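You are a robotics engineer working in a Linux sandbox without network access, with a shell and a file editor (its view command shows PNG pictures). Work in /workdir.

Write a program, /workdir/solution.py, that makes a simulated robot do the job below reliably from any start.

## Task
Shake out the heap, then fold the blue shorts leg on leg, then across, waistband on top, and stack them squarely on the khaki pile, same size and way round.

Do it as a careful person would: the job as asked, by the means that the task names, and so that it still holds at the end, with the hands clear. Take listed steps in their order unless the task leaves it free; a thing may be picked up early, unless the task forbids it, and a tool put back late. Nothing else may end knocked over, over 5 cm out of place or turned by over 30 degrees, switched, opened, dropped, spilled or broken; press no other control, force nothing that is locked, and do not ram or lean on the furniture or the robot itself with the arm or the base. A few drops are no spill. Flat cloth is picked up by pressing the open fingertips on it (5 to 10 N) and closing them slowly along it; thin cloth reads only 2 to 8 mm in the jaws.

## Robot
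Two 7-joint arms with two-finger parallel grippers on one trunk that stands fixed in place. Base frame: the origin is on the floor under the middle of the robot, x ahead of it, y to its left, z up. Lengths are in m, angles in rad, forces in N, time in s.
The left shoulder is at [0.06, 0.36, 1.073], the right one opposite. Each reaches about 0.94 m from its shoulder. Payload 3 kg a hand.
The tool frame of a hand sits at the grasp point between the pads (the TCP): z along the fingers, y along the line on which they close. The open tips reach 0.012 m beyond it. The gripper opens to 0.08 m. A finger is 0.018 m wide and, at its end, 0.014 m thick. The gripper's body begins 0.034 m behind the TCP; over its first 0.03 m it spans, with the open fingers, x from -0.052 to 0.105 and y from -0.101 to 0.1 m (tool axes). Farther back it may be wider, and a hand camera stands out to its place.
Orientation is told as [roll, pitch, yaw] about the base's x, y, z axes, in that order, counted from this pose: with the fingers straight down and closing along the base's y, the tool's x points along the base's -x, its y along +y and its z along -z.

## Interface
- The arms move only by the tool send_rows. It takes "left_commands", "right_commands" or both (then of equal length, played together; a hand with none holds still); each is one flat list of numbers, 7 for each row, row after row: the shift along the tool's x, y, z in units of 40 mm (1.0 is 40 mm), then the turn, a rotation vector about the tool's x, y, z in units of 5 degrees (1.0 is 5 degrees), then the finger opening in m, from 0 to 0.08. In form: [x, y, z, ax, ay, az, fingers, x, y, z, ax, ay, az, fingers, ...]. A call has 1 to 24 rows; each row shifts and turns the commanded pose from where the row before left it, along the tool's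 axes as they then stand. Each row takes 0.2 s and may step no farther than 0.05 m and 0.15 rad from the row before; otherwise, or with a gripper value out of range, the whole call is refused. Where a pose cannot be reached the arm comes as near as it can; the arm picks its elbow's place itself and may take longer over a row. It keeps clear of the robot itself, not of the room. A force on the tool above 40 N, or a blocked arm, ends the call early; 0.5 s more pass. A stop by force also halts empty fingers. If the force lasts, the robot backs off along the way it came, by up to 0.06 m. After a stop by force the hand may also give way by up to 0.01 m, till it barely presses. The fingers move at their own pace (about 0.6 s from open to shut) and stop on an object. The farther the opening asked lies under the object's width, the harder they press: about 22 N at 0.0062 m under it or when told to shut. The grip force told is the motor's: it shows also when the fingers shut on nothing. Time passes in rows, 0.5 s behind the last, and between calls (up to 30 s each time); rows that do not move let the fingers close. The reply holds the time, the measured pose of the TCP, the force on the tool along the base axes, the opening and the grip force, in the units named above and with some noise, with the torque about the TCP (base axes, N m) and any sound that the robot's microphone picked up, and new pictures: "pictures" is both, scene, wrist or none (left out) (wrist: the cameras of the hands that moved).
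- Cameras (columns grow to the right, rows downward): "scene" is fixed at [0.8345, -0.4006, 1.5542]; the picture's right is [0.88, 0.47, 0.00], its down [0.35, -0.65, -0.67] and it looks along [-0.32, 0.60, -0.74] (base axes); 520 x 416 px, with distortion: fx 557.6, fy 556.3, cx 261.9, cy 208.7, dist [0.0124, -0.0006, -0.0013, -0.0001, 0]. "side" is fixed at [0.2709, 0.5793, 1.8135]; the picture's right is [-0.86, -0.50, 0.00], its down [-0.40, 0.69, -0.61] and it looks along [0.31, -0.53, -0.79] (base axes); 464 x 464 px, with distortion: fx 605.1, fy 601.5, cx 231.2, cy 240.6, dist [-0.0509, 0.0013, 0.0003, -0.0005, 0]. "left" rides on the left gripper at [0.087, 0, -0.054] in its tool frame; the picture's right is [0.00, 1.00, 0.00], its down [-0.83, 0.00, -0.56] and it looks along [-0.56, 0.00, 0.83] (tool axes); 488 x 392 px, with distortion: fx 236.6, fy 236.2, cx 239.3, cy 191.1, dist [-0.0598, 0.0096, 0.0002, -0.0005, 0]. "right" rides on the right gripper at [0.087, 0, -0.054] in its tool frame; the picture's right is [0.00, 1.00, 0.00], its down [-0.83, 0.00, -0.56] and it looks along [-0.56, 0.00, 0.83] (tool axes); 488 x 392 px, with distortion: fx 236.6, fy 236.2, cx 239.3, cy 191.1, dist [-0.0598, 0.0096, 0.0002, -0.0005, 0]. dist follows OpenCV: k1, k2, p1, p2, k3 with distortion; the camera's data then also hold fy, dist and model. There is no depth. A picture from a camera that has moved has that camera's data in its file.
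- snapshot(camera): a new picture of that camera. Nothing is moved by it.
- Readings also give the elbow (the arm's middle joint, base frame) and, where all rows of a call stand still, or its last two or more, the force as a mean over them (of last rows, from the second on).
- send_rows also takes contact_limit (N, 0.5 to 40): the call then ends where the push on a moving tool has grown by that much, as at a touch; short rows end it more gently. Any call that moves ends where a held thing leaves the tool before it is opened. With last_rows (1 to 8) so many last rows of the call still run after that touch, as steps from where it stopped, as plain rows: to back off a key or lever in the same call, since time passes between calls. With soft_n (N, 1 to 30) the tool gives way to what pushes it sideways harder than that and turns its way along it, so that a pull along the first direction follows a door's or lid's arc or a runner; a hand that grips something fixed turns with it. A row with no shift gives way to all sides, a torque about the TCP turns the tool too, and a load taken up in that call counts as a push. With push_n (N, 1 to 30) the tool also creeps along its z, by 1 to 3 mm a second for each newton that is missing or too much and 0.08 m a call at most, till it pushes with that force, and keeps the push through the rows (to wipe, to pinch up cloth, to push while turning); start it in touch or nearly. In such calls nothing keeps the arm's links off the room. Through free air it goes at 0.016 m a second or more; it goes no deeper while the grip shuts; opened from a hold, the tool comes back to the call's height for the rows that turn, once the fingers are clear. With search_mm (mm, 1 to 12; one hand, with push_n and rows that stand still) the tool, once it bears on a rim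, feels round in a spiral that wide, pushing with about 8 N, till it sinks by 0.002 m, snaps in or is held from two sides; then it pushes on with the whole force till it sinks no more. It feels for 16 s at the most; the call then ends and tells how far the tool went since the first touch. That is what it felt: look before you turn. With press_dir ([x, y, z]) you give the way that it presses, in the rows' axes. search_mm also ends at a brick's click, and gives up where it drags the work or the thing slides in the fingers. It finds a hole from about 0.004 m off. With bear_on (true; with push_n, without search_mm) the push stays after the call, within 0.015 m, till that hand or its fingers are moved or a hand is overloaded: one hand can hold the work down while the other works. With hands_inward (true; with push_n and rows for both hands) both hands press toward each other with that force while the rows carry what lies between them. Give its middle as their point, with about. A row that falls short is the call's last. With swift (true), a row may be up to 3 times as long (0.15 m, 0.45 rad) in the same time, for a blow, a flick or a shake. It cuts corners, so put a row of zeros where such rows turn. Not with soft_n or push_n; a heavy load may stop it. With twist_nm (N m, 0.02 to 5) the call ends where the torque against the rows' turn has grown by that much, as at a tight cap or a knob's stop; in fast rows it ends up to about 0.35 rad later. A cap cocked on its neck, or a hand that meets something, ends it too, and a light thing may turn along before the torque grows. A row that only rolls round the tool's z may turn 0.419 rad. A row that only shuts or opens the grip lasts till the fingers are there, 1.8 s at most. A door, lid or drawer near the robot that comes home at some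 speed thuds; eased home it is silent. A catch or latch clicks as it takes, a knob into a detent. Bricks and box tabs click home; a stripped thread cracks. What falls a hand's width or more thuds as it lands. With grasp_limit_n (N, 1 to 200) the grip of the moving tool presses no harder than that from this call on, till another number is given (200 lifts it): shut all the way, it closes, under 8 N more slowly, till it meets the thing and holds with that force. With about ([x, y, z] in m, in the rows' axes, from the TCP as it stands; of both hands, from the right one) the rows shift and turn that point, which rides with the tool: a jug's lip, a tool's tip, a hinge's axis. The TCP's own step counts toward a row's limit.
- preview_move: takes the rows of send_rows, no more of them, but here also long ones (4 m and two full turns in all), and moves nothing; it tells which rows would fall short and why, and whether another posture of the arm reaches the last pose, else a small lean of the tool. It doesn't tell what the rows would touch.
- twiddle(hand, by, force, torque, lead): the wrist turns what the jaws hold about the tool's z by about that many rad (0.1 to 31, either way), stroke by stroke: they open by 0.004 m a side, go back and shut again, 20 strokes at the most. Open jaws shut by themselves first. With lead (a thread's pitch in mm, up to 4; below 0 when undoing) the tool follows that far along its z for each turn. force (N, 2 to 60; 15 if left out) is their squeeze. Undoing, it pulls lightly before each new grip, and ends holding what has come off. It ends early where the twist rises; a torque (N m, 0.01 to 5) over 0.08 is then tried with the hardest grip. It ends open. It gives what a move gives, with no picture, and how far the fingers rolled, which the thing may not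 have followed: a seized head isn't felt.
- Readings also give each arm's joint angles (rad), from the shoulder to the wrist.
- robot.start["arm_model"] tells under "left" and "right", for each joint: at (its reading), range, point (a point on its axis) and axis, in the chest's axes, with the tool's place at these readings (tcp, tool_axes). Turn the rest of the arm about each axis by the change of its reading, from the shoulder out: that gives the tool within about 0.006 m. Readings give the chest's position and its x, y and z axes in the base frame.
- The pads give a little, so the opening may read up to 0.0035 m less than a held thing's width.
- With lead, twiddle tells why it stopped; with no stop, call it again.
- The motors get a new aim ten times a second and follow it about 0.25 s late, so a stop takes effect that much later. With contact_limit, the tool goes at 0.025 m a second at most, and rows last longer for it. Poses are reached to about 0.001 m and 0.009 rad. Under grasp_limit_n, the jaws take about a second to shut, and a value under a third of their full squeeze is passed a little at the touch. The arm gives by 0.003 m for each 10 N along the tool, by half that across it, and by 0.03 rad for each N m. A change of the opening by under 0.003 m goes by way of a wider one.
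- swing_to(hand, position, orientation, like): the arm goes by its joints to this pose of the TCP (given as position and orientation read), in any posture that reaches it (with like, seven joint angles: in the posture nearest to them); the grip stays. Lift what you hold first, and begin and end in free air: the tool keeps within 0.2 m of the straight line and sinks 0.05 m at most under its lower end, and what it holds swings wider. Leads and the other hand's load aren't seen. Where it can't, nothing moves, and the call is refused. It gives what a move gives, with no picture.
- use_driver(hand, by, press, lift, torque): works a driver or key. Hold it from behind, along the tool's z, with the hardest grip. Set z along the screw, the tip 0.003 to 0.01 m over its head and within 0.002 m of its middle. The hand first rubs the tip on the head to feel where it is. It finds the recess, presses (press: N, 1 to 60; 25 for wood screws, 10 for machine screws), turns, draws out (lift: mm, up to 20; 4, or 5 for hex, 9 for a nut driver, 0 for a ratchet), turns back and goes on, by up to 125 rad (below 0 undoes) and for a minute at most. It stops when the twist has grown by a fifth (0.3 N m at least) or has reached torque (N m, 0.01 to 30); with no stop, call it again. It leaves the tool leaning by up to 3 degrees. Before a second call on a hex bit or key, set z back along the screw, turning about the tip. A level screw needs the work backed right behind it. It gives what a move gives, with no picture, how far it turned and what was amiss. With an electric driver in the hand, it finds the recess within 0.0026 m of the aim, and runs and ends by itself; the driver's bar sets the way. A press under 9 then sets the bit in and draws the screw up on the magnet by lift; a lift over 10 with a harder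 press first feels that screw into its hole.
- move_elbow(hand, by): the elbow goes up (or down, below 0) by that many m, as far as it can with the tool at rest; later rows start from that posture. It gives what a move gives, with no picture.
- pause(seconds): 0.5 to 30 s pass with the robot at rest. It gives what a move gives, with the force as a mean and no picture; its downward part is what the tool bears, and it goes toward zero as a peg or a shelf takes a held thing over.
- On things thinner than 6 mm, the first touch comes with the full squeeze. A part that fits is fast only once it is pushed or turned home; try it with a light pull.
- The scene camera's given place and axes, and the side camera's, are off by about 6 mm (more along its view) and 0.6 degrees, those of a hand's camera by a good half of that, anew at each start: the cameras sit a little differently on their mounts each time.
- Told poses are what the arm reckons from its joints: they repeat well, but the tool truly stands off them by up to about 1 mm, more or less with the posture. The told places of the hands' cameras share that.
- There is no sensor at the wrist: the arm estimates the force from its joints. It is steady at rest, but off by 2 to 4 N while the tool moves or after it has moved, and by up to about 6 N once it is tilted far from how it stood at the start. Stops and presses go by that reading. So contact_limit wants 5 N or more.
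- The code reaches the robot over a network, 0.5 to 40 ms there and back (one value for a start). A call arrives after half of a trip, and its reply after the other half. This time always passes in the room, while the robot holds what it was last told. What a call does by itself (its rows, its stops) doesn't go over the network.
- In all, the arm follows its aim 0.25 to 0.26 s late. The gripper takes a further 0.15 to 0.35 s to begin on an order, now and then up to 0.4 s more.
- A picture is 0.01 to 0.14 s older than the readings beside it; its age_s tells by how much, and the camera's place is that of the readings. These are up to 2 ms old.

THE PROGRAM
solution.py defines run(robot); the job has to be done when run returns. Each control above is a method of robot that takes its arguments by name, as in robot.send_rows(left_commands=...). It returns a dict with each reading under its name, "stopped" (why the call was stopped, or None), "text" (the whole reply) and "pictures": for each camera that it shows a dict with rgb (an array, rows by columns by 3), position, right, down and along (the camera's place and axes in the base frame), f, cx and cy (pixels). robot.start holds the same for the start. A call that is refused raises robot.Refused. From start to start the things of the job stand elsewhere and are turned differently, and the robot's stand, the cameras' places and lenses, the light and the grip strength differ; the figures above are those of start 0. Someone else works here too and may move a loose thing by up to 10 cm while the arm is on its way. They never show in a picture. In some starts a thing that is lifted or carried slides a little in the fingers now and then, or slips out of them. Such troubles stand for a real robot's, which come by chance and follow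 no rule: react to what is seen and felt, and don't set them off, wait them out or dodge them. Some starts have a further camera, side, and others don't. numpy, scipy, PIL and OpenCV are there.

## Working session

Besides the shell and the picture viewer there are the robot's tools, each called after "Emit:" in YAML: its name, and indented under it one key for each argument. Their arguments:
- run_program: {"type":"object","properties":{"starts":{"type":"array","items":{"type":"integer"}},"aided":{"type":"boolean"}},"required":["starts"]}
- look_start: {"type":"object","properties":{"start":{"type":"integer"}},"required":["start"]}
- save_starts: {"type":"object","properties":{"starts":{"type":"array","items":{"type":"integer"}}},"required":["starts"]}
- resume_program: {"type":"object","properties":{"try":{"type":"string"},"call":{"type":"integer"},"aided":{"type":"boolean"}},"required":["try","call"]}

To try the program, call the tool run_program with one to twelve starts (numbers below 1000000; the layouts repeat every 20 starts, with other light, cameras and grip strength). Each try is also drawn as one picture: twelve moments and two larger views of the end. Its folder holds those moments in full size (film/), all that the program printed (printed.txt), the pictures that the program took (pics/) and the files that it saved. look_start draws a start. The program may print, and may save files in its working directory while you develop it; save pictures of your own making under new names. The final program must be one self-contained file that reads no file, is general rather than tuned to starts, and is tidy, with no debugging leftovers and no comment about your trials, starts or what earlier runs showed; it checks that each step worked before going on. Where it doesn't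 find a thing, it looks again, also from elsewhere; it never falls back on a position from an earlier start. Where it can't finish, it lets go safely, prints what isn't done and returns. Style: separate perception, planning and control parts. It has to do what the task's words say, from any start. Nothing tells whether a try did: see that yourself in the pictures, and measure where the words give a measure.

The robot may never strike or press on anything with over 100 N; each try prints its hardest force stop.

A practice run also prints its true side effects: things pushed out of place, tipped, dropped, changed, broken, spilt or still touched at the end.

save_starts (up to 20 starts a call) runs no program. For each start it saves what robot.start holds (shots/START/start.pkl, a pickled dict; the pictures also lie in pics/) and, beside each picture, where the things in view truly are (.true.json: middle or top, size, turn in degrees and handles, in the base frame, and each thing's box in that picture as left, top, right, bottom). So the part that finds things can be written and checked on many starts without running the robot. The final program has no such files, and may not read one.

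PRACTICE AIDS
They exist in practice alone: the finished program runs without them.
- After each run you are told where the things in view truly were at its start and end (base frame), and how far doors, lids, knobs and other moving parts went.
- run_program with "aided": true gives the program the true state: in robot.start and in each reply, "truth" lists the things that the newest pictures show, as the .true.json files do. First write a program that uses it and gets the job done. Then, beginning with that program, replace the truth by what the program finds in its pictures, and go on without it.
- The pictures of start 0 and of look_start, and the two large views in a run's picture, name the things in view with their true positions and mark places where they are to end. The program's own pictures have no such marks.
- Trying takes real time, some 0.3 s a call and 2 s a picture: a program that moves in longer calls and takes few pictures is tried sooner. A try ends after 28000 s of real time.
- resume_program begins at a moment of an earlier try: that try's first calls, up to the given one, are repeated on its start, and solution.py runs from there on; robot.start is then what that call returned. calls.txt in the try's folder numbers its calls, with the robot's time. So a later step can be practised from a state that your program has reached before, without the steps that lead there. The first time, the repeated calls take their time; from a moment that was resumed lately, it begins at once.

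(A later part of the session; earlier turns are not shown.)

```bash
cd /workdir; cat src/a_head.py src/b_see.py
```

```text
"""Shake out the blue shorts, fold them leg on leg and across, and stack them on the khaki pile.

The heap is passed from hand to hand by its lowest tip until it hangs by the two outer hem
corners. Laid down like that it shows its waistband, by which it is shaken and laid flat. The left
leg is turned onto the right one. Both hands then pinch the line of the cross fold, lift it and lay
the pack on the pile. The right arm cannot reach over the pile where it stands, so the left hand
slides it nearer for this and back to its place afterwards.
The hand cameras check every step; a step that went wrong is done again.
"""
import re
from contextlib import suppress
from dataclasses import dataclass
from enum import IntEnum
from typing import NamedTuple, Optional

import cv2
import numpy as np
from scipy.ndimage import map_coordinates
from scipy.optimize import least_squares
from scipy.spatial.transform import Rotation

HANDS = ("left", "right")
SIDE = {"left": 1.0, "right": -1.0}
OTHER = {"left": "right", "right": "left"}
SHOULDER = {"left": np.array([0.06, 0.36]), "right": np.array([0.06, -0.36])}
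X_AXIS, Y_AXIS = np.eye(2)
FINGERS_DOWN = np.diag([-1.0, 1.0, -1.0])
FINGERTIP = 0.012
OPEN = 0.08

TABLE_Z = 0.75
TABLE_NEAR = 0.285
TABLE_RIGHT = -0.15
PILE_TOP = TABLE_Z + 0.032
PILE_HALF_SIZE = np.array([0.139, 0.158])
LAYER = 0.001

# Outlines run counter-clockwise in the garment's own frame: x toward the waistband, y to the left.
# The flat and the halved shorts have their origin in the middle of the waistband.
SIDE_SEAM = [(0.0, 0.19), (-0.04, 0.193), (-0.10, 0.222), (-0.15, 0.245), (-0.20, 0.258),
             (-0.28, 0.275), (-0.35, 0.287), (-0.46, 0.30)]
INSEAM = [(-0.46, 0.045), (-0.29, 0.015)]
RIGHT_HALF = [(x, -y) for x, y in (SIDE_SEAM + INSEAM)[::-1]]
FLAT_SHAPE = SIDE_SEAM + INSEAM + RIGHT_HALF
HALF_SHAPE = [(0.0, 0.0), (-0.27, 0.0)] + RIGHT_HALF
FOLDED_SHAPE = [(0.128, 0.151), (-0.137, 0.152), (-0.142, -0.122), (0.041, -0.149),
                (0.050, -0.073), (0.124, -0.035)]


class Setback(Exception):
    """A step did not work out; the job can go on from a new look."""


# ======================================================================================
# Geometry
# ======================================================================================

def unit(vector):
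    vector = np.asarray(vector, float)
    return vector / max(np.linalg.norm(vector), 1e-9)


def direction(angle):
    return np.array([np.cos(angle), np.sin(angle)])


def angle_of(vector):
    return np.arctan2(vector[1], vector[0])


def wrap(angle, around=0.0, period=2 * np.pi):
    return (angle - around + period / 2) % period - period / 2 + around


def at(xy, z):
    return np.array([xy[0], xy[1], z])


def upright(yaw=0.0):
    """The tool's rotation with the fingers straight down."""
    return Rotation.from_euler("z", yaw).as_matrix() @ FINGERS_DOWN


def leaning(rotation, toward, degrees):
    """The rotation tipped so that the fingers point that far toward a level direction."""
    x, y = unit(toward)
    return Rotation.from_rotvec(np.array([y, -x, 0.0]) * np.radians(degrees)).as_matrix() @ rotation


def blend(first, second, share):
    turn = Rotation.from_matrix(first.T @ second).as_rotvec()
    return first @ Rotation.from_rotvec(turn * share).as_matrix()


@dataclass
class Frame:
    """A place and a heading on the table."""
    origin: np.ndarray
    heading: float

    @property
    def ahead(self):
        return direction(self.heading)

    @property
    def left(self):
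        return direction(self.heading + np.pi / 2)

    def to_base(self, points):
        return self.origin + np.asarray(points, float) @ np.array([self.ahead, self.left])

    def to_own(self, points):
        return (np.asarray(points, float) - self.origin) @ np.array([self.ahead, self.left]).T


def along_outline(corners, spacing=0.008):
    corners = np.array(corners + corners[:1], float)
    run = np.r_[0, np.cumsum(np.linalg.norm(np.diff(corners, axis=0), axis=1))]
    marks = np.arange(0, run[-1], spacing)
    return np.c_[np.interp(marks, run, corners[:, 0]), np.interp(marks, run, corners[:, 1])]


# ======================================================================================
# Perception
# ======================================================================================

CELL = 0.002
GRID_CORNER = np.array([0.18, -0.30])
GRID = np.stack(np.meshgrid(np.arange(420), np.arange(620), indexing="ij"), -1) * CELL + GRID_CORNER
ON_TABLE = (GRID[..., 0] > TABLE_NEAR + 0.015) & (GRID[..., 1] > TABLE_RIGHT + 0.015)
SPREAD_AREA = 0.175
BLUE_COLDNESS, KHAKI_COLDNESS = 0.35, 0.11
FINGERS_IN_PICTURE = np.array([[0, 392], [0, 360], [105, 245], [168, 245], [168, 325], [110, 362],
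                               [375, 362], [312, 325], [312, 245], [380, 245], [488, 360], [488, 392]])


def project(picture, points):
    """The pixels of points in the base frame; points behind the camera land outside the picture."""
    axes = np.array([picture["right"], picture["down"], picture["along"]], float)
    local = (points - np.array(picture["position"])) @ axes.T
    depth = np.maximum(local[..., 2], 1e-6)
    x, y = np.clip(local[..., 0] / depth, -3, 3), np.clip(local[..., 1] / depth, -3, 3)
    k1, k2, p1, p2, k3 = picture.get("dist", [0.0] * 5)
    r2 = np.minimum(x * x + y * y, 4.0)
    radial = 1 + r2 * (k1 + r2 * (k2 + r2 * k3))
    u = picture["f"] * (x * radial + 2 * p1 * x * y + p2 * (r2 + 2 * x * x)) + picture["cx"]
    v = picture.get("fy", picture["f"]) * (y * radial + p1 * (r2 + 2 * y * y) + 2 * p2 * x * y) + picture["cy"]
    return u.astype(np.float32), v.astype(np.float32)


def largest_patch(mask):
    """The connected part of a mask that covers most of the table, with its specks and small holes closed."""
    mask = cv2.morphologyEx(mask.astype(np.uint8), cv2.MORPH_OPEN, np.ones((3, 3), np.uint8))
    count, labels = cv2.connectedComponents(mask)
    sizes = np.bincount(labels[ON_TABLE], minlength=count + 1)[1:]
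    if sizes.max() * CELL ** 2 < 0.001:
        return np.zeros(mask.shape, bool)
    patch = (labels == 1 + sizes.argmax()).astype(np.uint8)
    _, gaps = cv2.connectedComponents(1 - cv2.morphologyEx(patch, cv2.MORPH_CLOSE, np.ones((3, 3), np.uint8)))
    return (gaps == 0) | (np.bincount(gaps.ravel())[gaps] * CELL ** 2 < 0.002)


def sample(field, points, order=1):
    return map_coordinates(field, ((points - GRID_CORNER) / CELL).T, order=order, mode="nearest")


class Fit(NamedTuple):
    frame: Frame
    typical: float
    worst: float


class Silhouette:
    """What a thing covers, seen from above, and the part of the table about which nothing is known."""

    def __init__(self, mask, hidden):
        self.points = GRID[mask]
        self.area = len(self.points) * CELL ** 2
        inside = cv2.distanceTransform(mask.astype(np.uint8), cv2.DIST_L2, cv2.DIST_MASK_PRECISE)
        outside = cv2.distanceTransform((~mask).astype(np.uint8), cv2.DIST_L2, cv2.DIST_MASK_PRECISE)
        self.distance = np.where(mask, 0.5 - inside, np.minimum(outside - 0.5, 500)) * CELL
        self.hidden = cv2.dilate(hidden.astype(np.uint8), np.ones((7, 7), np.uint8))
        self.rim = GRID[mask & (inside < 1.5) & (self.hidden == 0)]

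    @property
    def middle(self):
        return self.points.mean(0)

    def tip(self, toward, near=None, within=0.07):
        """The point that lies farthest in a direction, of all points or of those near a place."""
        points = self.points
        if near is not None:
            points = points[np.linalg.norm(points - near, axis=1) < within]
        if not len(points):
            raise Setback("a corner of the shorts is not where their outline puts it")
        reach = points @ unit(toward)
        front = points[reach > reach.max() - 0.003]
        return front[np.linalg.norm(front - np.median(front, 0), axis=1).argmin()]

    def inward(self, point):
        """The direction from a point on the rim into the cloth around it."""
        return unit(self.points[np.linalg.norm(self.points - point, axis=1) < 0.06].mean(0) - point)

    def cover(self, point, radius):
        """The share of a disc that is covered."""
        return np.sum(np.linalg.norm(self.points - point, axis=1) < radius) * CELL ** 2 / (np.pi * radius ** 2)

    def edge(self, start, toward):
        """Where a straight line from a point on the cloth leaves the cloth."""
        line = start + np.arange(0, 0.45, 0.001)[:, None] * unit(toward)
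        return line[np.argmax(sample(self.distance, line) > 0)]

    def fit(self, outline, guess):
        """Shifts and turns an outline from a guess until it lies on the rim."""
        def placed(pose):
            return Frame(pose[:2], pose[2]).to_base(outline)

        pose = np.r_[guess.origin, guess.heading]
        for scale in (0.02, 0.004):
            shown = sample(self.hidden, placed(pose), order=0) == 0
            if shown.mean() < 0.3:
                return Fit(guess, np.inf, np.inf)
            pose = least_squares(lambda p: sample(self.distance, placed(p)[shown]), pose, loss="cauchy",
                                 f_scale=scale, x_scale=[0.01, 0.01, 0.05], max_nfev=30).x
        misses = np.abs(sample(self.distance, placed(pose)[shown]))
        return Fit(Frame(pose[:2], wrap(pose[2])), misses.mean(), misses.max())

    def fit_whole(self, shape, headings):
        """The best fit of a closed shape; cloth outside the shape counts as a miss too."""
        outline = along_outline(shape)
        polygon = np.float32(shape)
        moments = cv2.moments(polygon)
        middle = np.array([moments["m10"], moments["m01"]]) / moments["m00"]
        guesses = [Frame(Frame(self.middle, heading).to_base(-middle), heading) for heading in headings]
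        best = min((self.fit(outline, guess) for guess in guesses), key=lambda fit: fit.typical)
        beyond = [-cv2.pointPolygonTest(polygon, (float(x), float(y)), True)
                  for x, y in best.frame.to_own(self.rim[::3])]
        return best._replace(worst=max([best.worst] + beyond))


class View:
    """The pictures of the hand cameras, laid flat on the table at a height, or at one for each cell.

    Colour is told by how much colder it is than the wood of the table, which cancels a camera's cast.
    """

    def __init__(self, pictures, height=TABLE_Z + 0.004):
        plane = np.dstack([GRID, np.broadcast_to(height, GRID.shape[:2])])
        nearest = np.full(GRID.shape[:2], np.inf)
        self.coldness = np.zeros(GRID.shape[:2], np.float32)
        for picture in pictures:
            rgb = cv2.GaussianBlur(picture["rgb"].astype(np.float32), (0, 0), 0.8)
            clear = cv2.fillPoly(np.ones(rgb.shape[:2], np.uint8), [FINGERS_IN_PICTURE], 0)
            u, v = project(picture, plane)
            shown = cv2.remap(clear, u, v, cv2.INTER_NEAREST) > 0
            if not (shown & ON_TABLE).any():
                continue
            warmth = cv2.remap((rgb[..., 0] - rgb[..., 2]) / (rgb[..., 0] + rgb[..., 2] + 10), u, v,
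                               cv2.INTER_LINEAR, borderMode=cv2.BORDER_REPLICATE)
            distance = np.linalg.norm(plane - np.array(picture["position"]), axis=-1)
            better = shown & (distance < nearest)
            self.coldness[better] = np.percentile(warmth[shown & ON_TABLE], 80) - warmth[better]
            nearest[better] = distance[better]
        self.seen = np.isfinite(nearest)
        self.blue = largest_patch(self.coldness > BLUE_COLDNESS)
        self.shorts = Silhouette(self.blue, ~self.seen)

    def pile(self):
        hidden = ~self.seen | (cv2.dilate(self.blue.astype(np.uint8), np.ones((5, 5), np.uint8)) > 0)
        return Silhouette(largest_patch(ON_TABLE & ~hidden & (self.coldness > KHAKI_COLDNESS)), hidden)


def beside_pile(pile, points):
    """How far points are from the pile's footprint; zero on it."""
    return np.linalg.norm(np.maximum(np.abs(pile.to_own(points)) - PILE_HALF_SIZE, 0), axis=-1)


def draped_height(pile):
    """The height of the rim of a pack that lies on the pile, on the table or across both."""
    return TABLE_Z + 0.01 + (PILE_TOP - TABLE_Z) * np.clip(1 - beside_pile(pile, GRID) / 0.08, 0, 1)


def find_pile(view, last=None):
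    """The frame of the pile's top garment, or None; the last known frame helps when it is part covered."""
    pile = view.pile()
    if pile.area < 0.015:
        return None
    if last is not None and pile.area < 0.055:
        fit = pile.fit(along_outline(FOLDED_SHAPE), last)
    else:
        fit = pile.fit_whole(FOLDED_SHAPE, np.radians(np.arange(-180, 180, 30)))
    return fit.frame if fit.typical < 0.008 else None


def find_flat(shorts, leeway):
    """The frame of shorts that lie spread out with the waistband away from the robot, or None."""
    if shorts.area < SPREAD_AREA:
        return None
    fit = shorts.fit_whole(FLAT_SHAPE, [0.0])
    return fit.frame if fit.typical < 0.007 * leeway and fit.worst < 0.028 * leeway else None


def is_tucked(shorts):
    """Whether spread shorts lack so much of their length that the waistband must be folded over."""
    middle = shorts.middle
    return shorts.edge(middle + 0.1 * X_AXIS, X_AXIS)[0] - shorts.tip(-X_AXIS)[0] < 0.44


def find_half(shorts):
    """The frame of shorts that lie leg on leg, or None."""
    if not 0.085 < shorts.area < 0.135:
        return None
    fit = shorts.fit_whole(HALF_SHAPE, [0.0])
    return fit.frame if fit.typical < 0.008 and fit.worst < 0.045 else None


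def find_pack(shorts):
    """The frame of shorts that are folded like those on the pile, or None."""
    if not 0.05 < shorts.area < 0.095:
        return None
    fit = shorts.fit_whole(FOLDED_SHAPE, np.radians([-20, 0, 20]))
    return fit.frame if fit.typical < 0.012 and fit.worst < 0.04 else None


def find_waistband(shorts, facing):
    """The left and right end of a bare waistband on the side of the shorts that faces that way, or None."""
    for turn, spread in np.radians([(0, 30), (12, 30), (-12, 30), (0, 18), (12, 18), (-12, 18)]):
        ends = sorted((shorts.tip(direction(facing + turn + side * spread)) for side in (1, -1)), key=lambda end: -end[1])
        chord = np.linspace(*ends, 40)
        straight = np.abs(sample(shorts.distance, chord)).max() < 0.028
        pointed = all(shorts.cover(end, 0.045) < 0.44 for end in ends)
        if straight and pointed and 0.30 < np.linalg.norm(ends[0] - ends[1]) < 0.41:
            return ends
    return None


def find_diagonal(shorts):
    """The left and right hem corner of shorts that were laid down by a hem and a waist corner, or None.

    The free hem corner then lies nearest to the robot, more than a side seam's length from the held one.
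    """
    near = shorts.tip(-X_AXIS)
    left, right = (shorts.tip(direction(side * np.radians(55))) for side in (1, -1))
    corners = max((left, near), (near, right), key=lambda pair: np.linalg.norm(pair[0] - pair[1]))
    return corners if shorts.area > 0.08 and np.linalg.norm(corners[0] - corners[1]) > 0.53 else None


def edge_errors(shorts, pile):
    """How far the far, left, near and right edge of the shorts lie outside those of the pile."""
    own = pile.to_own(shorts.points)
    return np.r_[np.percentile(own, 99.9, axis=0), -np.percentile(own, 0.1, axis=0)] - np.tile(PILE_HALF_SIZE, 2)
```

```bash
cd /workdir; cat src/c_plan.py src/d_ctl.py
```

```text
# ======================================================================================
# Planning
# ======================================================================================

WORK_Y = 0.135
LEAST_REACH = 0.335
EASY_REACH = 0.775
FULL_REACH = 0.912
LOW_HANG, HIGH_HANG = 1.02, 1.13
HEM_SPAN = 0.585
WAIST_SPAN = 0.345
# Lays as (x, height, lean). Shorts held by their hems hang down by a length that varies, so that lay starts out flat.
WAIST_LAY = [(0.30, 0.47, 0), (0.30, 0.39, 0), (0.68, 0.08, 10), (0.76, 0.025, 15)]
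HEM_LAY = [(0.29, 0.50, 0), (0.43, 0.39, 0), (0.71, 0.09, 10), (0.79, 0.025, 15)]
CROSS_FOLD = 0.266
LAY_TRAVEL = 0.25
FOLD_HOLD = np.array([-0.103, 0.117])
FOLD_SPAN = 0.2
PILE_TURN_RADIUS = 0.33


class Way(NamedTuple):
    """A waypoint of one hand; what is left out stays as it is."""
    position: Optional[np.ndarray] = None
    rotation: Optional[np.ndarray] = None
    opening: Optional[float] = None


class Pinch(NamedTuple):
    """Open fingertips set on the cloth, how far the hand shifts while they close, and how much lower the
    cloth may lie than planned."""
    position: np.ndarray
    rotation: np.ndarray
    opening: float
    shift: np.ndarray
    doubt: float


def reach_of(hand, point):
    return np.linalg.norm(point[:2] - SHOULDER[hand])


def nearer_hand(point):
    return "left" if point[1] > WORK_Y else "right"


def above(hand, position, height):
    """A place over a position, moved out a little where the elbow would have to fold too far."""
    lack = max(0.0, LEAST_REACH - reach_of(hand, position)) * min(1.0, height / 0.07)
    return position + at(lack * unit(position[:2] - SHOULDER[hand]), height)


def camera_out(hand):
    """The yaw at which the fingers close along x and the camera is on the hand's own side."""
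    return -SIDE[hand] * np.pi / 2


def outward(hand, point, degrees):
    return leaning(upright(camera_out(hand)), np.asarray(point[:2]) - SHOULDER[hand], degrees)


def in_step(*poses):
    """The paths of both hands from a series of poses of the pair."""
    return {hand: [pose[hand] for pose in poses] for hand in HANDS}


def level_rotation(hand, point, yaw):
    """Leans as far as the reach asks, about the closing line only, so that both tips touch together."""
    axis = upright(yaw)[:2, 0]
    gain = axis @ unit(point - SHOULDER[hand])
    lack = max(0.0, reach_of(hand, point) - EASY_REACH)
    degrees = np.degrees(np.arcsin(min(1.0, lack / 0.17 / max(abs(gain), 0.3))))
    return leaning(upright(yaw), axis * (1 if gain > 0 else -1), min(degrees, 42 if gain < 0 else 30))


def plan_pinch(point, rotation, opening, pile, thickness, shift=(0.0, 0.0)):
    tips = point + np.outer([-1, 1], rotation[:2, 1]) * (opening / 2 + 0.007)
    height = thickness + (PILE_TOP if beside_pile(pile, tips).min() < 0.02 else TABLE_Z)
    position = at(point - FINGERTIP * rotation[:2, 2], height + FINGERTIP + 0.0025)
    return Pinch(position, rotation, opening, at(shift, 0.0), height - TABLE_Z)


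def plan_edge_pinch(hand, edge, inward, bite, yaw_near, pile, thickness, overhang=0.008):
    """The inner finger keeps its place on the cloth while the outer one brings the edge to it."""
    inward = unit(inward)
    point = edge + inward * (bite - overhang) / 2
    rotation = level_rotation(hand, point, wrap(angle_of(inward) - np.pi / 2, yaw_near, np.pi))
    opening = bite + overhang
    return plan_pinch(point, rotation, opening, pile, thickness, inward * (opening / 2 - 0.003))


def on_table(point):
    return point[0] > TABLE_NEAR + 0.045 and point[1] > TABLE_RIGHT + 0.025


def plan_tip_pinch(hand, shorts, tip, pile, thickness, bite=0.025):
    """The fingers close across a tip of the cloth, farther in if it hangs over the table's edge."""
    inward = shorts.inward(tip)
    points = (tip + depth * inward for depth in np.arange(bite, bite + 0.06, 0.005))
    point = next((point for point in points if on_table(point) and reach_of(hand, point) < 0.81), None)
    if point is None:
        return None
    yaw = wrap(angle_of(inward), camera_out(hand), np.pi)
    return plan_pinch(point, level_rotation(hand, point, yaw), 0.06, pile, thickness)


def plan_first_pinch(shorts, pile, misses, corner=None):
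    """The hand and the pinch for a known corner, or else for the most outlying tip that can be reached."""
    tips = sorted((shorts.tip(direction(angle)) for angle in np.radians(np.arange(0, 360, 15))),
                  key=lambda tip: -np.linalg.norm(tip - shorts.middle))
    options = [] if corner is None else [(corner, 0.025)]
    options += [(tip, 0.035 + 0.015 * misses) for tip in tips] + [(point, 0.0) for point in shorts.points[::200]]
    for tip, bite in options:
        hand = nearer_hand(tip)
        pinch = plan_tip_pinch(hand, shorts, tip, pile, 0.02, bite)
        if pinch:
            return hand, pinch
    raise Setback("no part of the shorts is in reach")


def plan_hang(hand, shake):
    """Lifts the shorts clear, then draws them to the hand's own side so that their lowest tip trails out."""
    side = SIDE[hand]
    top = np.array([0.48, WORK_Y - side * 0.03, 1.52])
    touch = np.array([0.50, WORK_Y - side * 0.13, 1.43])
    end = np.array([0.50, WORK_Y + side * 0.26, LOW_HANG if shake else HIGH_HANG])
    lift = [Way(top, outward(hand, top, 55))]
    jolts = [Way(top - [0, 0, drop]) for drop in (0.13, 0, 0.13, 0)] if shake else []
    return lift, jolts, [Way(touch, outward(hand, touch, 47)), Way(end, upright(camera_out(hand)))]


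def plan_tail_pinch(hand, shorts, pile):
    """The pinch for the trailing tip of shorts that the other hand holds up."""
    side = SIDE[hand]
    tip = shorts.tip(side * Y_AXIS)
    inward = shorts.inward(tip)
    point = tip + 0.025 * inward
    if not (TABLE_NEAR + 0.05 < point[0] < 0.72 and TABLE_RIGHT + 0.02 < point[1] < 0.45):
        raise Setback("the tip of the shorts does not lie free on the table")
    yaw = camera_out(hand) + side * np.clip(side * wrap(angle_of(inward) - camera_out(hand)), -0.6, 0.9)
    return plan_pinch(point, level_rotation(hand, point, yaw), 0.06, pile, 4 * LAYER)


def plan_waist_pinches(shorts, ends, pile):
    """The outer fingers stand just beyond the waistband, so that none of it is left to flop over."""
    pinches = {}
    for hand, end, other in zip(HANDS, ends, ends[::-1]):
        along = unit(other - end)
        inward = np.array([-along[1], along[0]])
        inward *= np.sign(inward @ (shorts.middle - end))
        point = shorts.edge(end + 0.02 * (along + inward), -inward) + 0.019 * inward
        yaw = wrap(angle_of(along), camera_out(hand))
        pinches[hand] = plan_pinch(point, level_rotation(hand, point, yaw), 0.05, pile, 2 * LAYER)
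    return pinches


def spread_pose(x, y, z, span, lean=0.0):
    return {hand: Way(np.array([x, y + SIDE[hand] * span / 2, z]), leaning(upright(camera_out(hand)), X_AXIS, lean))
            for hand in HANDS}


def plan_shake(y, z, span):
    """Flaps the hanging shorts to and fro, then from side to side, which opens edges that have curled in."""
    strokes = 2 * [(0.07, 0.0, 0.05), (-0.03, 0.0, -0.04)] + 2 * [(0.0, 0.06, 0.02), (0.0, -0.06, -0.02)]
    strokes += [(0.16, 0.0, 0.04), (-0.02, 0.0, 0.0), (0.16, 0.0, 0.04), (0.0, 0.0, 0.0)]
    return in_step(*(spread_pose(0.42 + dx, y + dy, z + dz, span) for dx, dy, dz in strokes))


def plan_spread_lay(profile, y, span):
    """Sets the lower edge down at the table's near side and lays the rest away from the robot."""
    return in_step(*(spread_pose(x, y, TABLE_Z + height, span, lean) for x, height, lean in profile))


def is_in_reach(flat):
    return abs(flat.heading) < np.radians(10) and np.abs(flat.origin - [0.80, WORK_Y]).max() < 0.04


def plan_leg_fold(shorts, flat, pile):
    """Pinches at the left hip and the left hem corner, and where each hand sets its part down."""
    ahead, left = flat.ahead, flat.left
    hip_line = flat.to_base([min(-0.09, 0.71 - flat.origin[0]), 0.0])
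    hips = [shorts.edge(hip_line, side * left) for side in (1, -1)]
    hems = [shorts.tip(side * left - ahead, flat.to_base([-0.46, side * 0.30])) for side in (1, -1)]
    pinches = {"left": plan_edge_pinch("left", hips[0], -left, 0.03, 0.0, pile, 2 * LAYER),
               "right": plan_edge_pinch("right", hems[0], ahead - left, 0.04, np.radians(225), pile, 2 * LAYER, 0.0)}
    goals = {"left": Way(at(hips[1] + 0.028 * left, TABLE_Z + 0.03), leaning(upright(flat.heading), left + 0.6 * ahead, 14)),
             "right": Way(at(hems[1] + 0.018 * ahead + 0.022 * left, TABLE_Z + 0.035),
                          leaning(upright(flat.heading + np.radians(135)), ahead + left, 25))}
    return pinches, goals


def plan_arc(start, goal, steps=16):
    height = 0.42 * np.linalg.norm(goal.position - start.position)
    shares = (1 - np.cos(np.linspace(0, np.pi, steps + 1)[1:])) / 2
    return [Way(start.position + share * (goal.position - start.position)
                + [0, 0, height * max(np.sin(np.pi * share), 0.0) ** 0.8],
                blend(start.rotation, goal.rotation, share)) for share in shares]


def fold_pose(line, span, heights, forward, splay):
    """Both hands on the cross fold, the right one at the line's origin; splayed so that the forearms stay apart."""
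    pose = {}
    for hand, y, z, tilt, spread in zip(HANDS, (span, 0.0), heights, forward, splay):
        rotation = leaning(upright(line.heading + camera_out(hand)), -SIDE[hand] * line.left, spread)
        pose[hand] = Way(at(line.to_base([0.0, y]), z), leaning(rotation, line.ahead, tilt))
    return pose


def plan_cross_pinches(shorts, half, pile):
    """Wide pinches through all layers, near both ends of the line of the cross fold."""
    middle = half.to_base([-CROSS_FOLD, -0.12])
    rotations = fold_pose(half, 0.0, (0, 0), (0, 0), (6, 11))
    return {hand: plan_pinch(shorts.edge(middle, SIDE[hand] * half.left) - SIDE[hand] * 0.037 * half.left,
                             rotations[hand].rotation, 0.076, pile, 4 * LAYER, SIDE[hand] * 0.003 * half.ahead)
            for hand in HANDS}


def plan_fold_pinches(shorts, pack, pile):
    """Pinches that take a finished pack up again by its fold."""
    rotations = fold_pose(pack, 0.0, (0, 0), (0, 0), (6, 11))
    pinches = {}
    for hand, y in zip(HANDS, (FOLD_HOLD[1], FOLD_HOLD[1] - FOLD_SPAN + 0.01)):
        rim = shorts.edge(pack.to_base([-0.06, y]), -pack.ahead)
        pinches[hand] = plan_pinch(rim + 0.014 * pack.ahead, rotations[hand].rotation, 0.05, pile, 10 * LAYER, 0.02 * pack.ahead)
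    return pinches


def plan_cross_lift(line, span):
    higher = Frame(line.to_base([0.025, 0.0]), line.heading)
    return in_step(fold_pose(line, span, (0.87, 0.87), (0, 0), (8, 11)),
                   fold_pose(higher, span, (1.09, 1.09), (10, 10), (12, 12)))


def plan_cross_lay(span, pile, hold):
    """Carries the hanging pack over the far side of the pile and lays it toward the robot.

    The hold is where the left hand is to end, in the pile's frame.
    """
    def pose(out, height, forward):
        line = Frame(pile.to_base(hold + [out, -span]), pile.heading)
        return fold_pose(line, span, (PILE_TOP + height,) * 2, forward, (8, 15))

    carry = in_step(pose(LAY_TRAVEL - 0.05, 0.32, (35, 45)), pose(LAY_TRAVEL, 0.30, (45, 55)))
    lay = in_step(pose(LAY_TRAVEL, 0.255, (45, 55)), pose(0.19, 0.18, (45, 50)), pose(0.115, 0.12, (35, 42)),
                  pose(0.04, 0.06, (20, 33)), pose(0.0, 0.036, (15, 30)))
    return carry, lay


def lay_reach(pile):
    """How far the right arm has to stretch to lay the pack on a pile."""
    return max(reach_of("right", pile.to_base(FOLD_HOLD + [out, -FOLD_SPAN])) + margin
               for out, margin in ((LAY_TRAVEL, 0.0), (0.0, 0.045)))


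def plan_stacking_place(pile):
    """The nearest place to slide the pile to that the right arm can lay the pack on; a turn shortens the way."""
    turn = np.clip(np.radians(-14) - pile.heading, np.radians(-28), 0.0)
    way = direction(pile.heading + turn / 2 - np.pi / 2)
    for distance in np.arange(0.02, 0.4, 0.005):
        place = Frame(pile.origin + distance * way, pile.heading + max(turn, -distance / PILE_TURN_RADIUS))
        if lay_reach(place) < FULL_REACH - 0.017:
            break
    return place


def plan_pile_push(pile, goal, side):
    """The way down beside the pile, the push along an arc and the way out, for both open fingertips.

    On the right side the hand leans back, so that the tips pass under whatever lies on the pile.
    """
    lean = 0.0 if side > 0 else 28.0

    def pose(frame, gap=0.0, lift=0.0):
        rotation = leaning(upright(frame.heading - np.pi / 2), -side * frame.left, lean)
        tip = at(frame.to_base([0.0, side * (PILE_HALF_SIZE[1] + 0.009 + gap)]), TABLE_Z + 0.004 + 0.009 * np.sin(np.radians(lean)))
        return Way(tip - FINGERTIP * rotation[:, 2] + [0, 0, lift], rotation, OPEN)

    chord, turn = goal.origin - pile.origin, wrap(goal.heading - pile.heading)
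    bulge = turn / 2 * np.array([chord[1], -chord[0]])
    arc = [Frame(pile.origin + share * chord + share * (1 - share) * bulge, pile.heading + share * turn)
           for share in np.linspace(0, 1, 9)]
    descent = [pose(pile, 0.03, lift) for lift in (0.14, 0.04, 0.0)]
    return descent, [pose(frame) for frame in arc], [pose(goal, 0.025), pose(goal, 0.035, 0.12)]


def is_clear_of(shorts, pile):
    """Whether the shorts leave room for a hand at the right side of the pile."""
    return beside_pile(pile, shorts.points).min() > 0.08
# ======================================================================================
# Control
# ======================================================================================

ROWS_PER_CALL = 24
PLAIN_STEP, PLAIN_TURN, SWIFT_TURN = 0.048, 0.145, 0.3
EMPTY_GAP = 0.0012
SWING_HEIGHT = TABLE_Z + 0.2
HOME = {hand: Way(np.array([0.46, SIDE[hand] * 0.3, 1.12]), upright()) for hand in HANDS}
HOME_JOINTS = (0.0, -0.3, 0.0, 2.3, 0.0, 1.1, 0.0)


class Unreached(Setback):
    """An arm stopped short of its path."""


class Arms:
    """Turns waypoints into rows, and watches that the arms follow them and keep hold."""

    def __init__(self, robot):
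        self.robot = robot
        self.reading = robot.start
        self.aim = {hand: self.measured(hand, OPEN) for hand in HANDS}
        self.holding = set()

    def measured(self, hand, opening):
        rotation = Rotation.from_euler("xyz", self.reading[hand + "_orientation"]).as_matrix() @ FINGERS_DOWN
        return Way(np.array(self.reading[hand + "_position"]), rotation, opening)

    def position(self, hand):
        return self.aim[hand].position

    def gap(self, hand):
        return self.reading[hand + "_finger_gap"]

    def span(self):
        return np.linalg.norm(self.position("left") - self.position("right"))

    def move(self, paths, step=PLAIN_STEP, **options):
        """Plays the paths together, or as far as a touch that was asked for."""
        turn = PLAIN_TURN
        if step > PLAIN_STEP:
            turn, options = SWIFT_TURN, dict(options, swift=True)
        poses = self._interpolate(paths, step, turn)
        while any(poses.values()):
            stop = self._send({hand: ways[:ROWS_PER_CALL] for hand, ways in poses.items()}, options)
            if stop is None:
                poses = {hand: ways[ROWS_PER_CALL:] for hand, ways in poses.items()}
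            elif "left the tool" in stop:
                row = int(re.search(r"row (\d+)", stop)[1])
                poses = self._interpolate({hand: ways[row - 1:] for hand, ways in poses.items()}, step, turn)
            elif "contact_limit" in options:
                return
            else:
                raise Unreached(stop)

    def travel(self, goals):
        """Takes empty hands through free air, one at a time if they get in each other's way."""
        for hand in goals:
            if self._twisted(hand):
                with suppress(Unreached):
                    self._swing(hand, HOME[hand])
        for group in [tuple(goals)] + [(hand,) for hand in goals]:
            with suppress(Unreached):
                self.move({hand: self._route(hand, goals[hand]) for hand in group}, 0.1)
            if all(self._is_at(hand, goal) for hand, goal in goals.items()):
                return
        for hand, goal in goals.items():
            if not self._is_at(hand, goal):
                self._swing(hand, goal)

    def pinch(self, pinches, push=6):
        """Presses the open fingertips on the cloth and closes them slowly along it."""
        self.move({hand: [Way(above(hand, pinch.position, lift), pinch.rotation, pinch.opening)
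                          for lift in (0.07, 0.02, 0.005, 0.0)] for hand, pinch in pinches.items()}, 0.08)
        for hand, pinch in pinches.items():
            if pinch.doubt > 0.012:
                self.move({hand: [Way(pinch.position - [0, 0, pinch.doubt])]}, contact_limit=5)
        closing = {hand: [Way(), Way()] + [Way(self.position(hand) + share * pinch.shift, None, (1 - share) * pinch.opening)
                                           for share in np.linspace(0, 1, 7)[1:]]
                   for hand, pinch in pinches.items()}
        try:
            self.move(closing, push_n=push)
        except Unreached:
            self.move({hand: [Way(opening=0.0), Way()] for hand in pinches})
        self.holding |= set(pinches)
        self._check_holds()

    def push(self, hand, descent, stroke, retreat):
        """Sets the fingers down beside a thing, feeling whether they land on it, and pushes it along."""
        self.move({hand: descent[:-1]}, 0.08)
        self.move({hand: descent[-1:]}, contact_limit=10)
        if self.position(hand)[2] > descent[-1].position[2] + 0.005:
            raise Setback("the fingers did not get down beside the pile")
        self.move({hand: stroke}, 0.02)
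        self.move({hand: retreat})

    def let_go(self, retreats, opening=0.05):
        """Opens the hands, draws them out of the cloth by the given level shifts and lifts them."""
        self.holding -= set(retreats)
        paths = {}
        for hand, retreat in retreats.items():
            out = self.position(hand) + at(retreat, 0.008)
            paths[hand] = [Way(opening=opening), Way(out), Way(out + [0, 0, 0.035]), Way(above(hand, out, 0.1), None, OPEN)]
        if paths:
            with suppress(Unreached):
                self.move(paths)

    def pictures(self, hands):
        return [self.robot.snapshot(camera=hand)["pictures"][hand] for hand in hands]

    def _is_at(self, hand, goal):
        real = self.measured(hand, None)
        return (np.linalg.norm(real.position - goal.position) < 0.012
                and Rotation.from_matrix(real.rotation.T @ goal.rotation).magnitude() < 0.08)

    def _twisted(self, hand):
        """Whether the arm has drifted into a posture that leaves its joints little room."""
        angles = self.reading[hand + "_joint angles"]
        return max(abs(angles[0]), abs(angles[2]), abs(angles[4])) > 1.4

    def _route(self, hand, goal):
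        """Rises before it crosses the table, and makes a wide turn by way of the middle of the wrist's range."""
        here, rotation, _ = self.aim[hand]
        risen = above(hand, here, max(0.0, TABLE_Z + 0.12 - here[2]))
        wide = Rotation.from_matrix(rotation.T @ goal.rotation).magnitude() > 2.5
        between = upright(camera_out(hand)) if wide else blend(rotation, goal.rotation, 0.5)
        return [Way(risen), Way((risen + goal.position) / 2, between), goal]

    def _swing(self, hand, goal):
        """Goes by the joints, from well above the table, into the posture that the arm began with."""
        here = self.position(hand)
        if here[2] < SWING_HEIGHT:
            with suppress(Unreached):
                self.move({hand: [Way(at(here[:2] + 0.3 * (goal.position - here)[:2], SWING_HEIGHT + 0.01))]}, 0.08)
        angles = Rotation.from_matrix(goal.rotation @ FINGERS_DOWN).as_euler("xyz")
        try:
            self.reading = self.robot.swing_to(hand=hand, position=goal.position.tolist(), orientation=angles.tolist(),
                                               like=list(HOME_JOINTS))
        except self.robot.Refused as refusal:
            raise Unreached(f"the {hand} arm finds no way: {refusal}") from refusal
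        self.aim[hand] = self.measured(hand, self.aim[hand].opening)

    def _interpolate(self, paths, step, turn):
        poses = {hand: [self.aim[hand]] for hand in paths}
        for index in range(max(map(len, paths.values()))):
            legs = {}
            for hand, path in paths.items():
                start, way = poses[hand][-1], path[index] if index < len(path) else Way()
                legs[hand] = start, Way(*(old if new is None else new for old, new in zip(start, way)))
            count = int(np.ceil(max(max(np.linalg.norm(end.position - start.position) / step,
                                        Rotation.from_matrix(start.rotation.T @ end.rotation).magnitude() / turn, 1)
                                    for start, end in legs.values())))
            for hand, (start, end) in legs.items():
                poses[hand] += [Way(start.position + share * (end.position - start.position),
                                    blend(start.rotation, end.rotation, share), end.opening)
                                for share in np.arange(1, count + 1) / count]
        return {hand: ways[1:] for hand, ways in poses.items()}

    def _send(self, poses, options):
        commands = {}
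        for hand, ways in poses.items():
            rows = []
            for before, after in zip([self.aim[hand]] + ways, ways):
                shift = before.rotation.T @ (after.position - before.position) / 0.04
                turn = Rotation.from_matrix(before.rotation.T @ after.rotation).as_rotvec(degrees=True) / 5
                rows += [*shift, *turn, after.opening]
            commands[hand + "_commands"] = [float(value) for value in rows]
        try:
            self.reading = self.robot.send_rows(**commands, **options)
        except self.robot.Refused as refusal:
            raise Unreached(f"a move was refused: {refusal}") from refusal
        stop = self.reading["stopped"]
        behind = [hand for hand, ways in poses.items() if not self._follow(hand, ways[-1], stop, options.get("push_n"))]
        self._check_holds()
        if behind and not stop:
            raise Unreached(f"the {behind[0]} arm fell short of its path")
        return str(stop) if stop else None

    def _follow(self, hand, way, stop, push):
        """Notes where the hand is now commanded to be, and tells whether it got where it was sent."""
        real = self.measured(hand, way.opening)
        if push:
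            self.aim[hand] = real._replace(position=real.position + 0.0003 * push * real.rotation[:, 2])
            return True
        arrived = self._is_at(hand, way)
        self.aim[hand] = way if arrived and not stop else real
        return arrived

    def _check_holds(self):
        """Layers that settle in the jaws can pass for a loss, so only the opening counts."""
        lost = {hand for hand in self.holding if self.gap(hand) < EMPTY_GAP}
        if lost:
            self.holding -= lost
            raise Setback(f"the {' and the '.join(sorted(lost))} hand holds no cloth")
```

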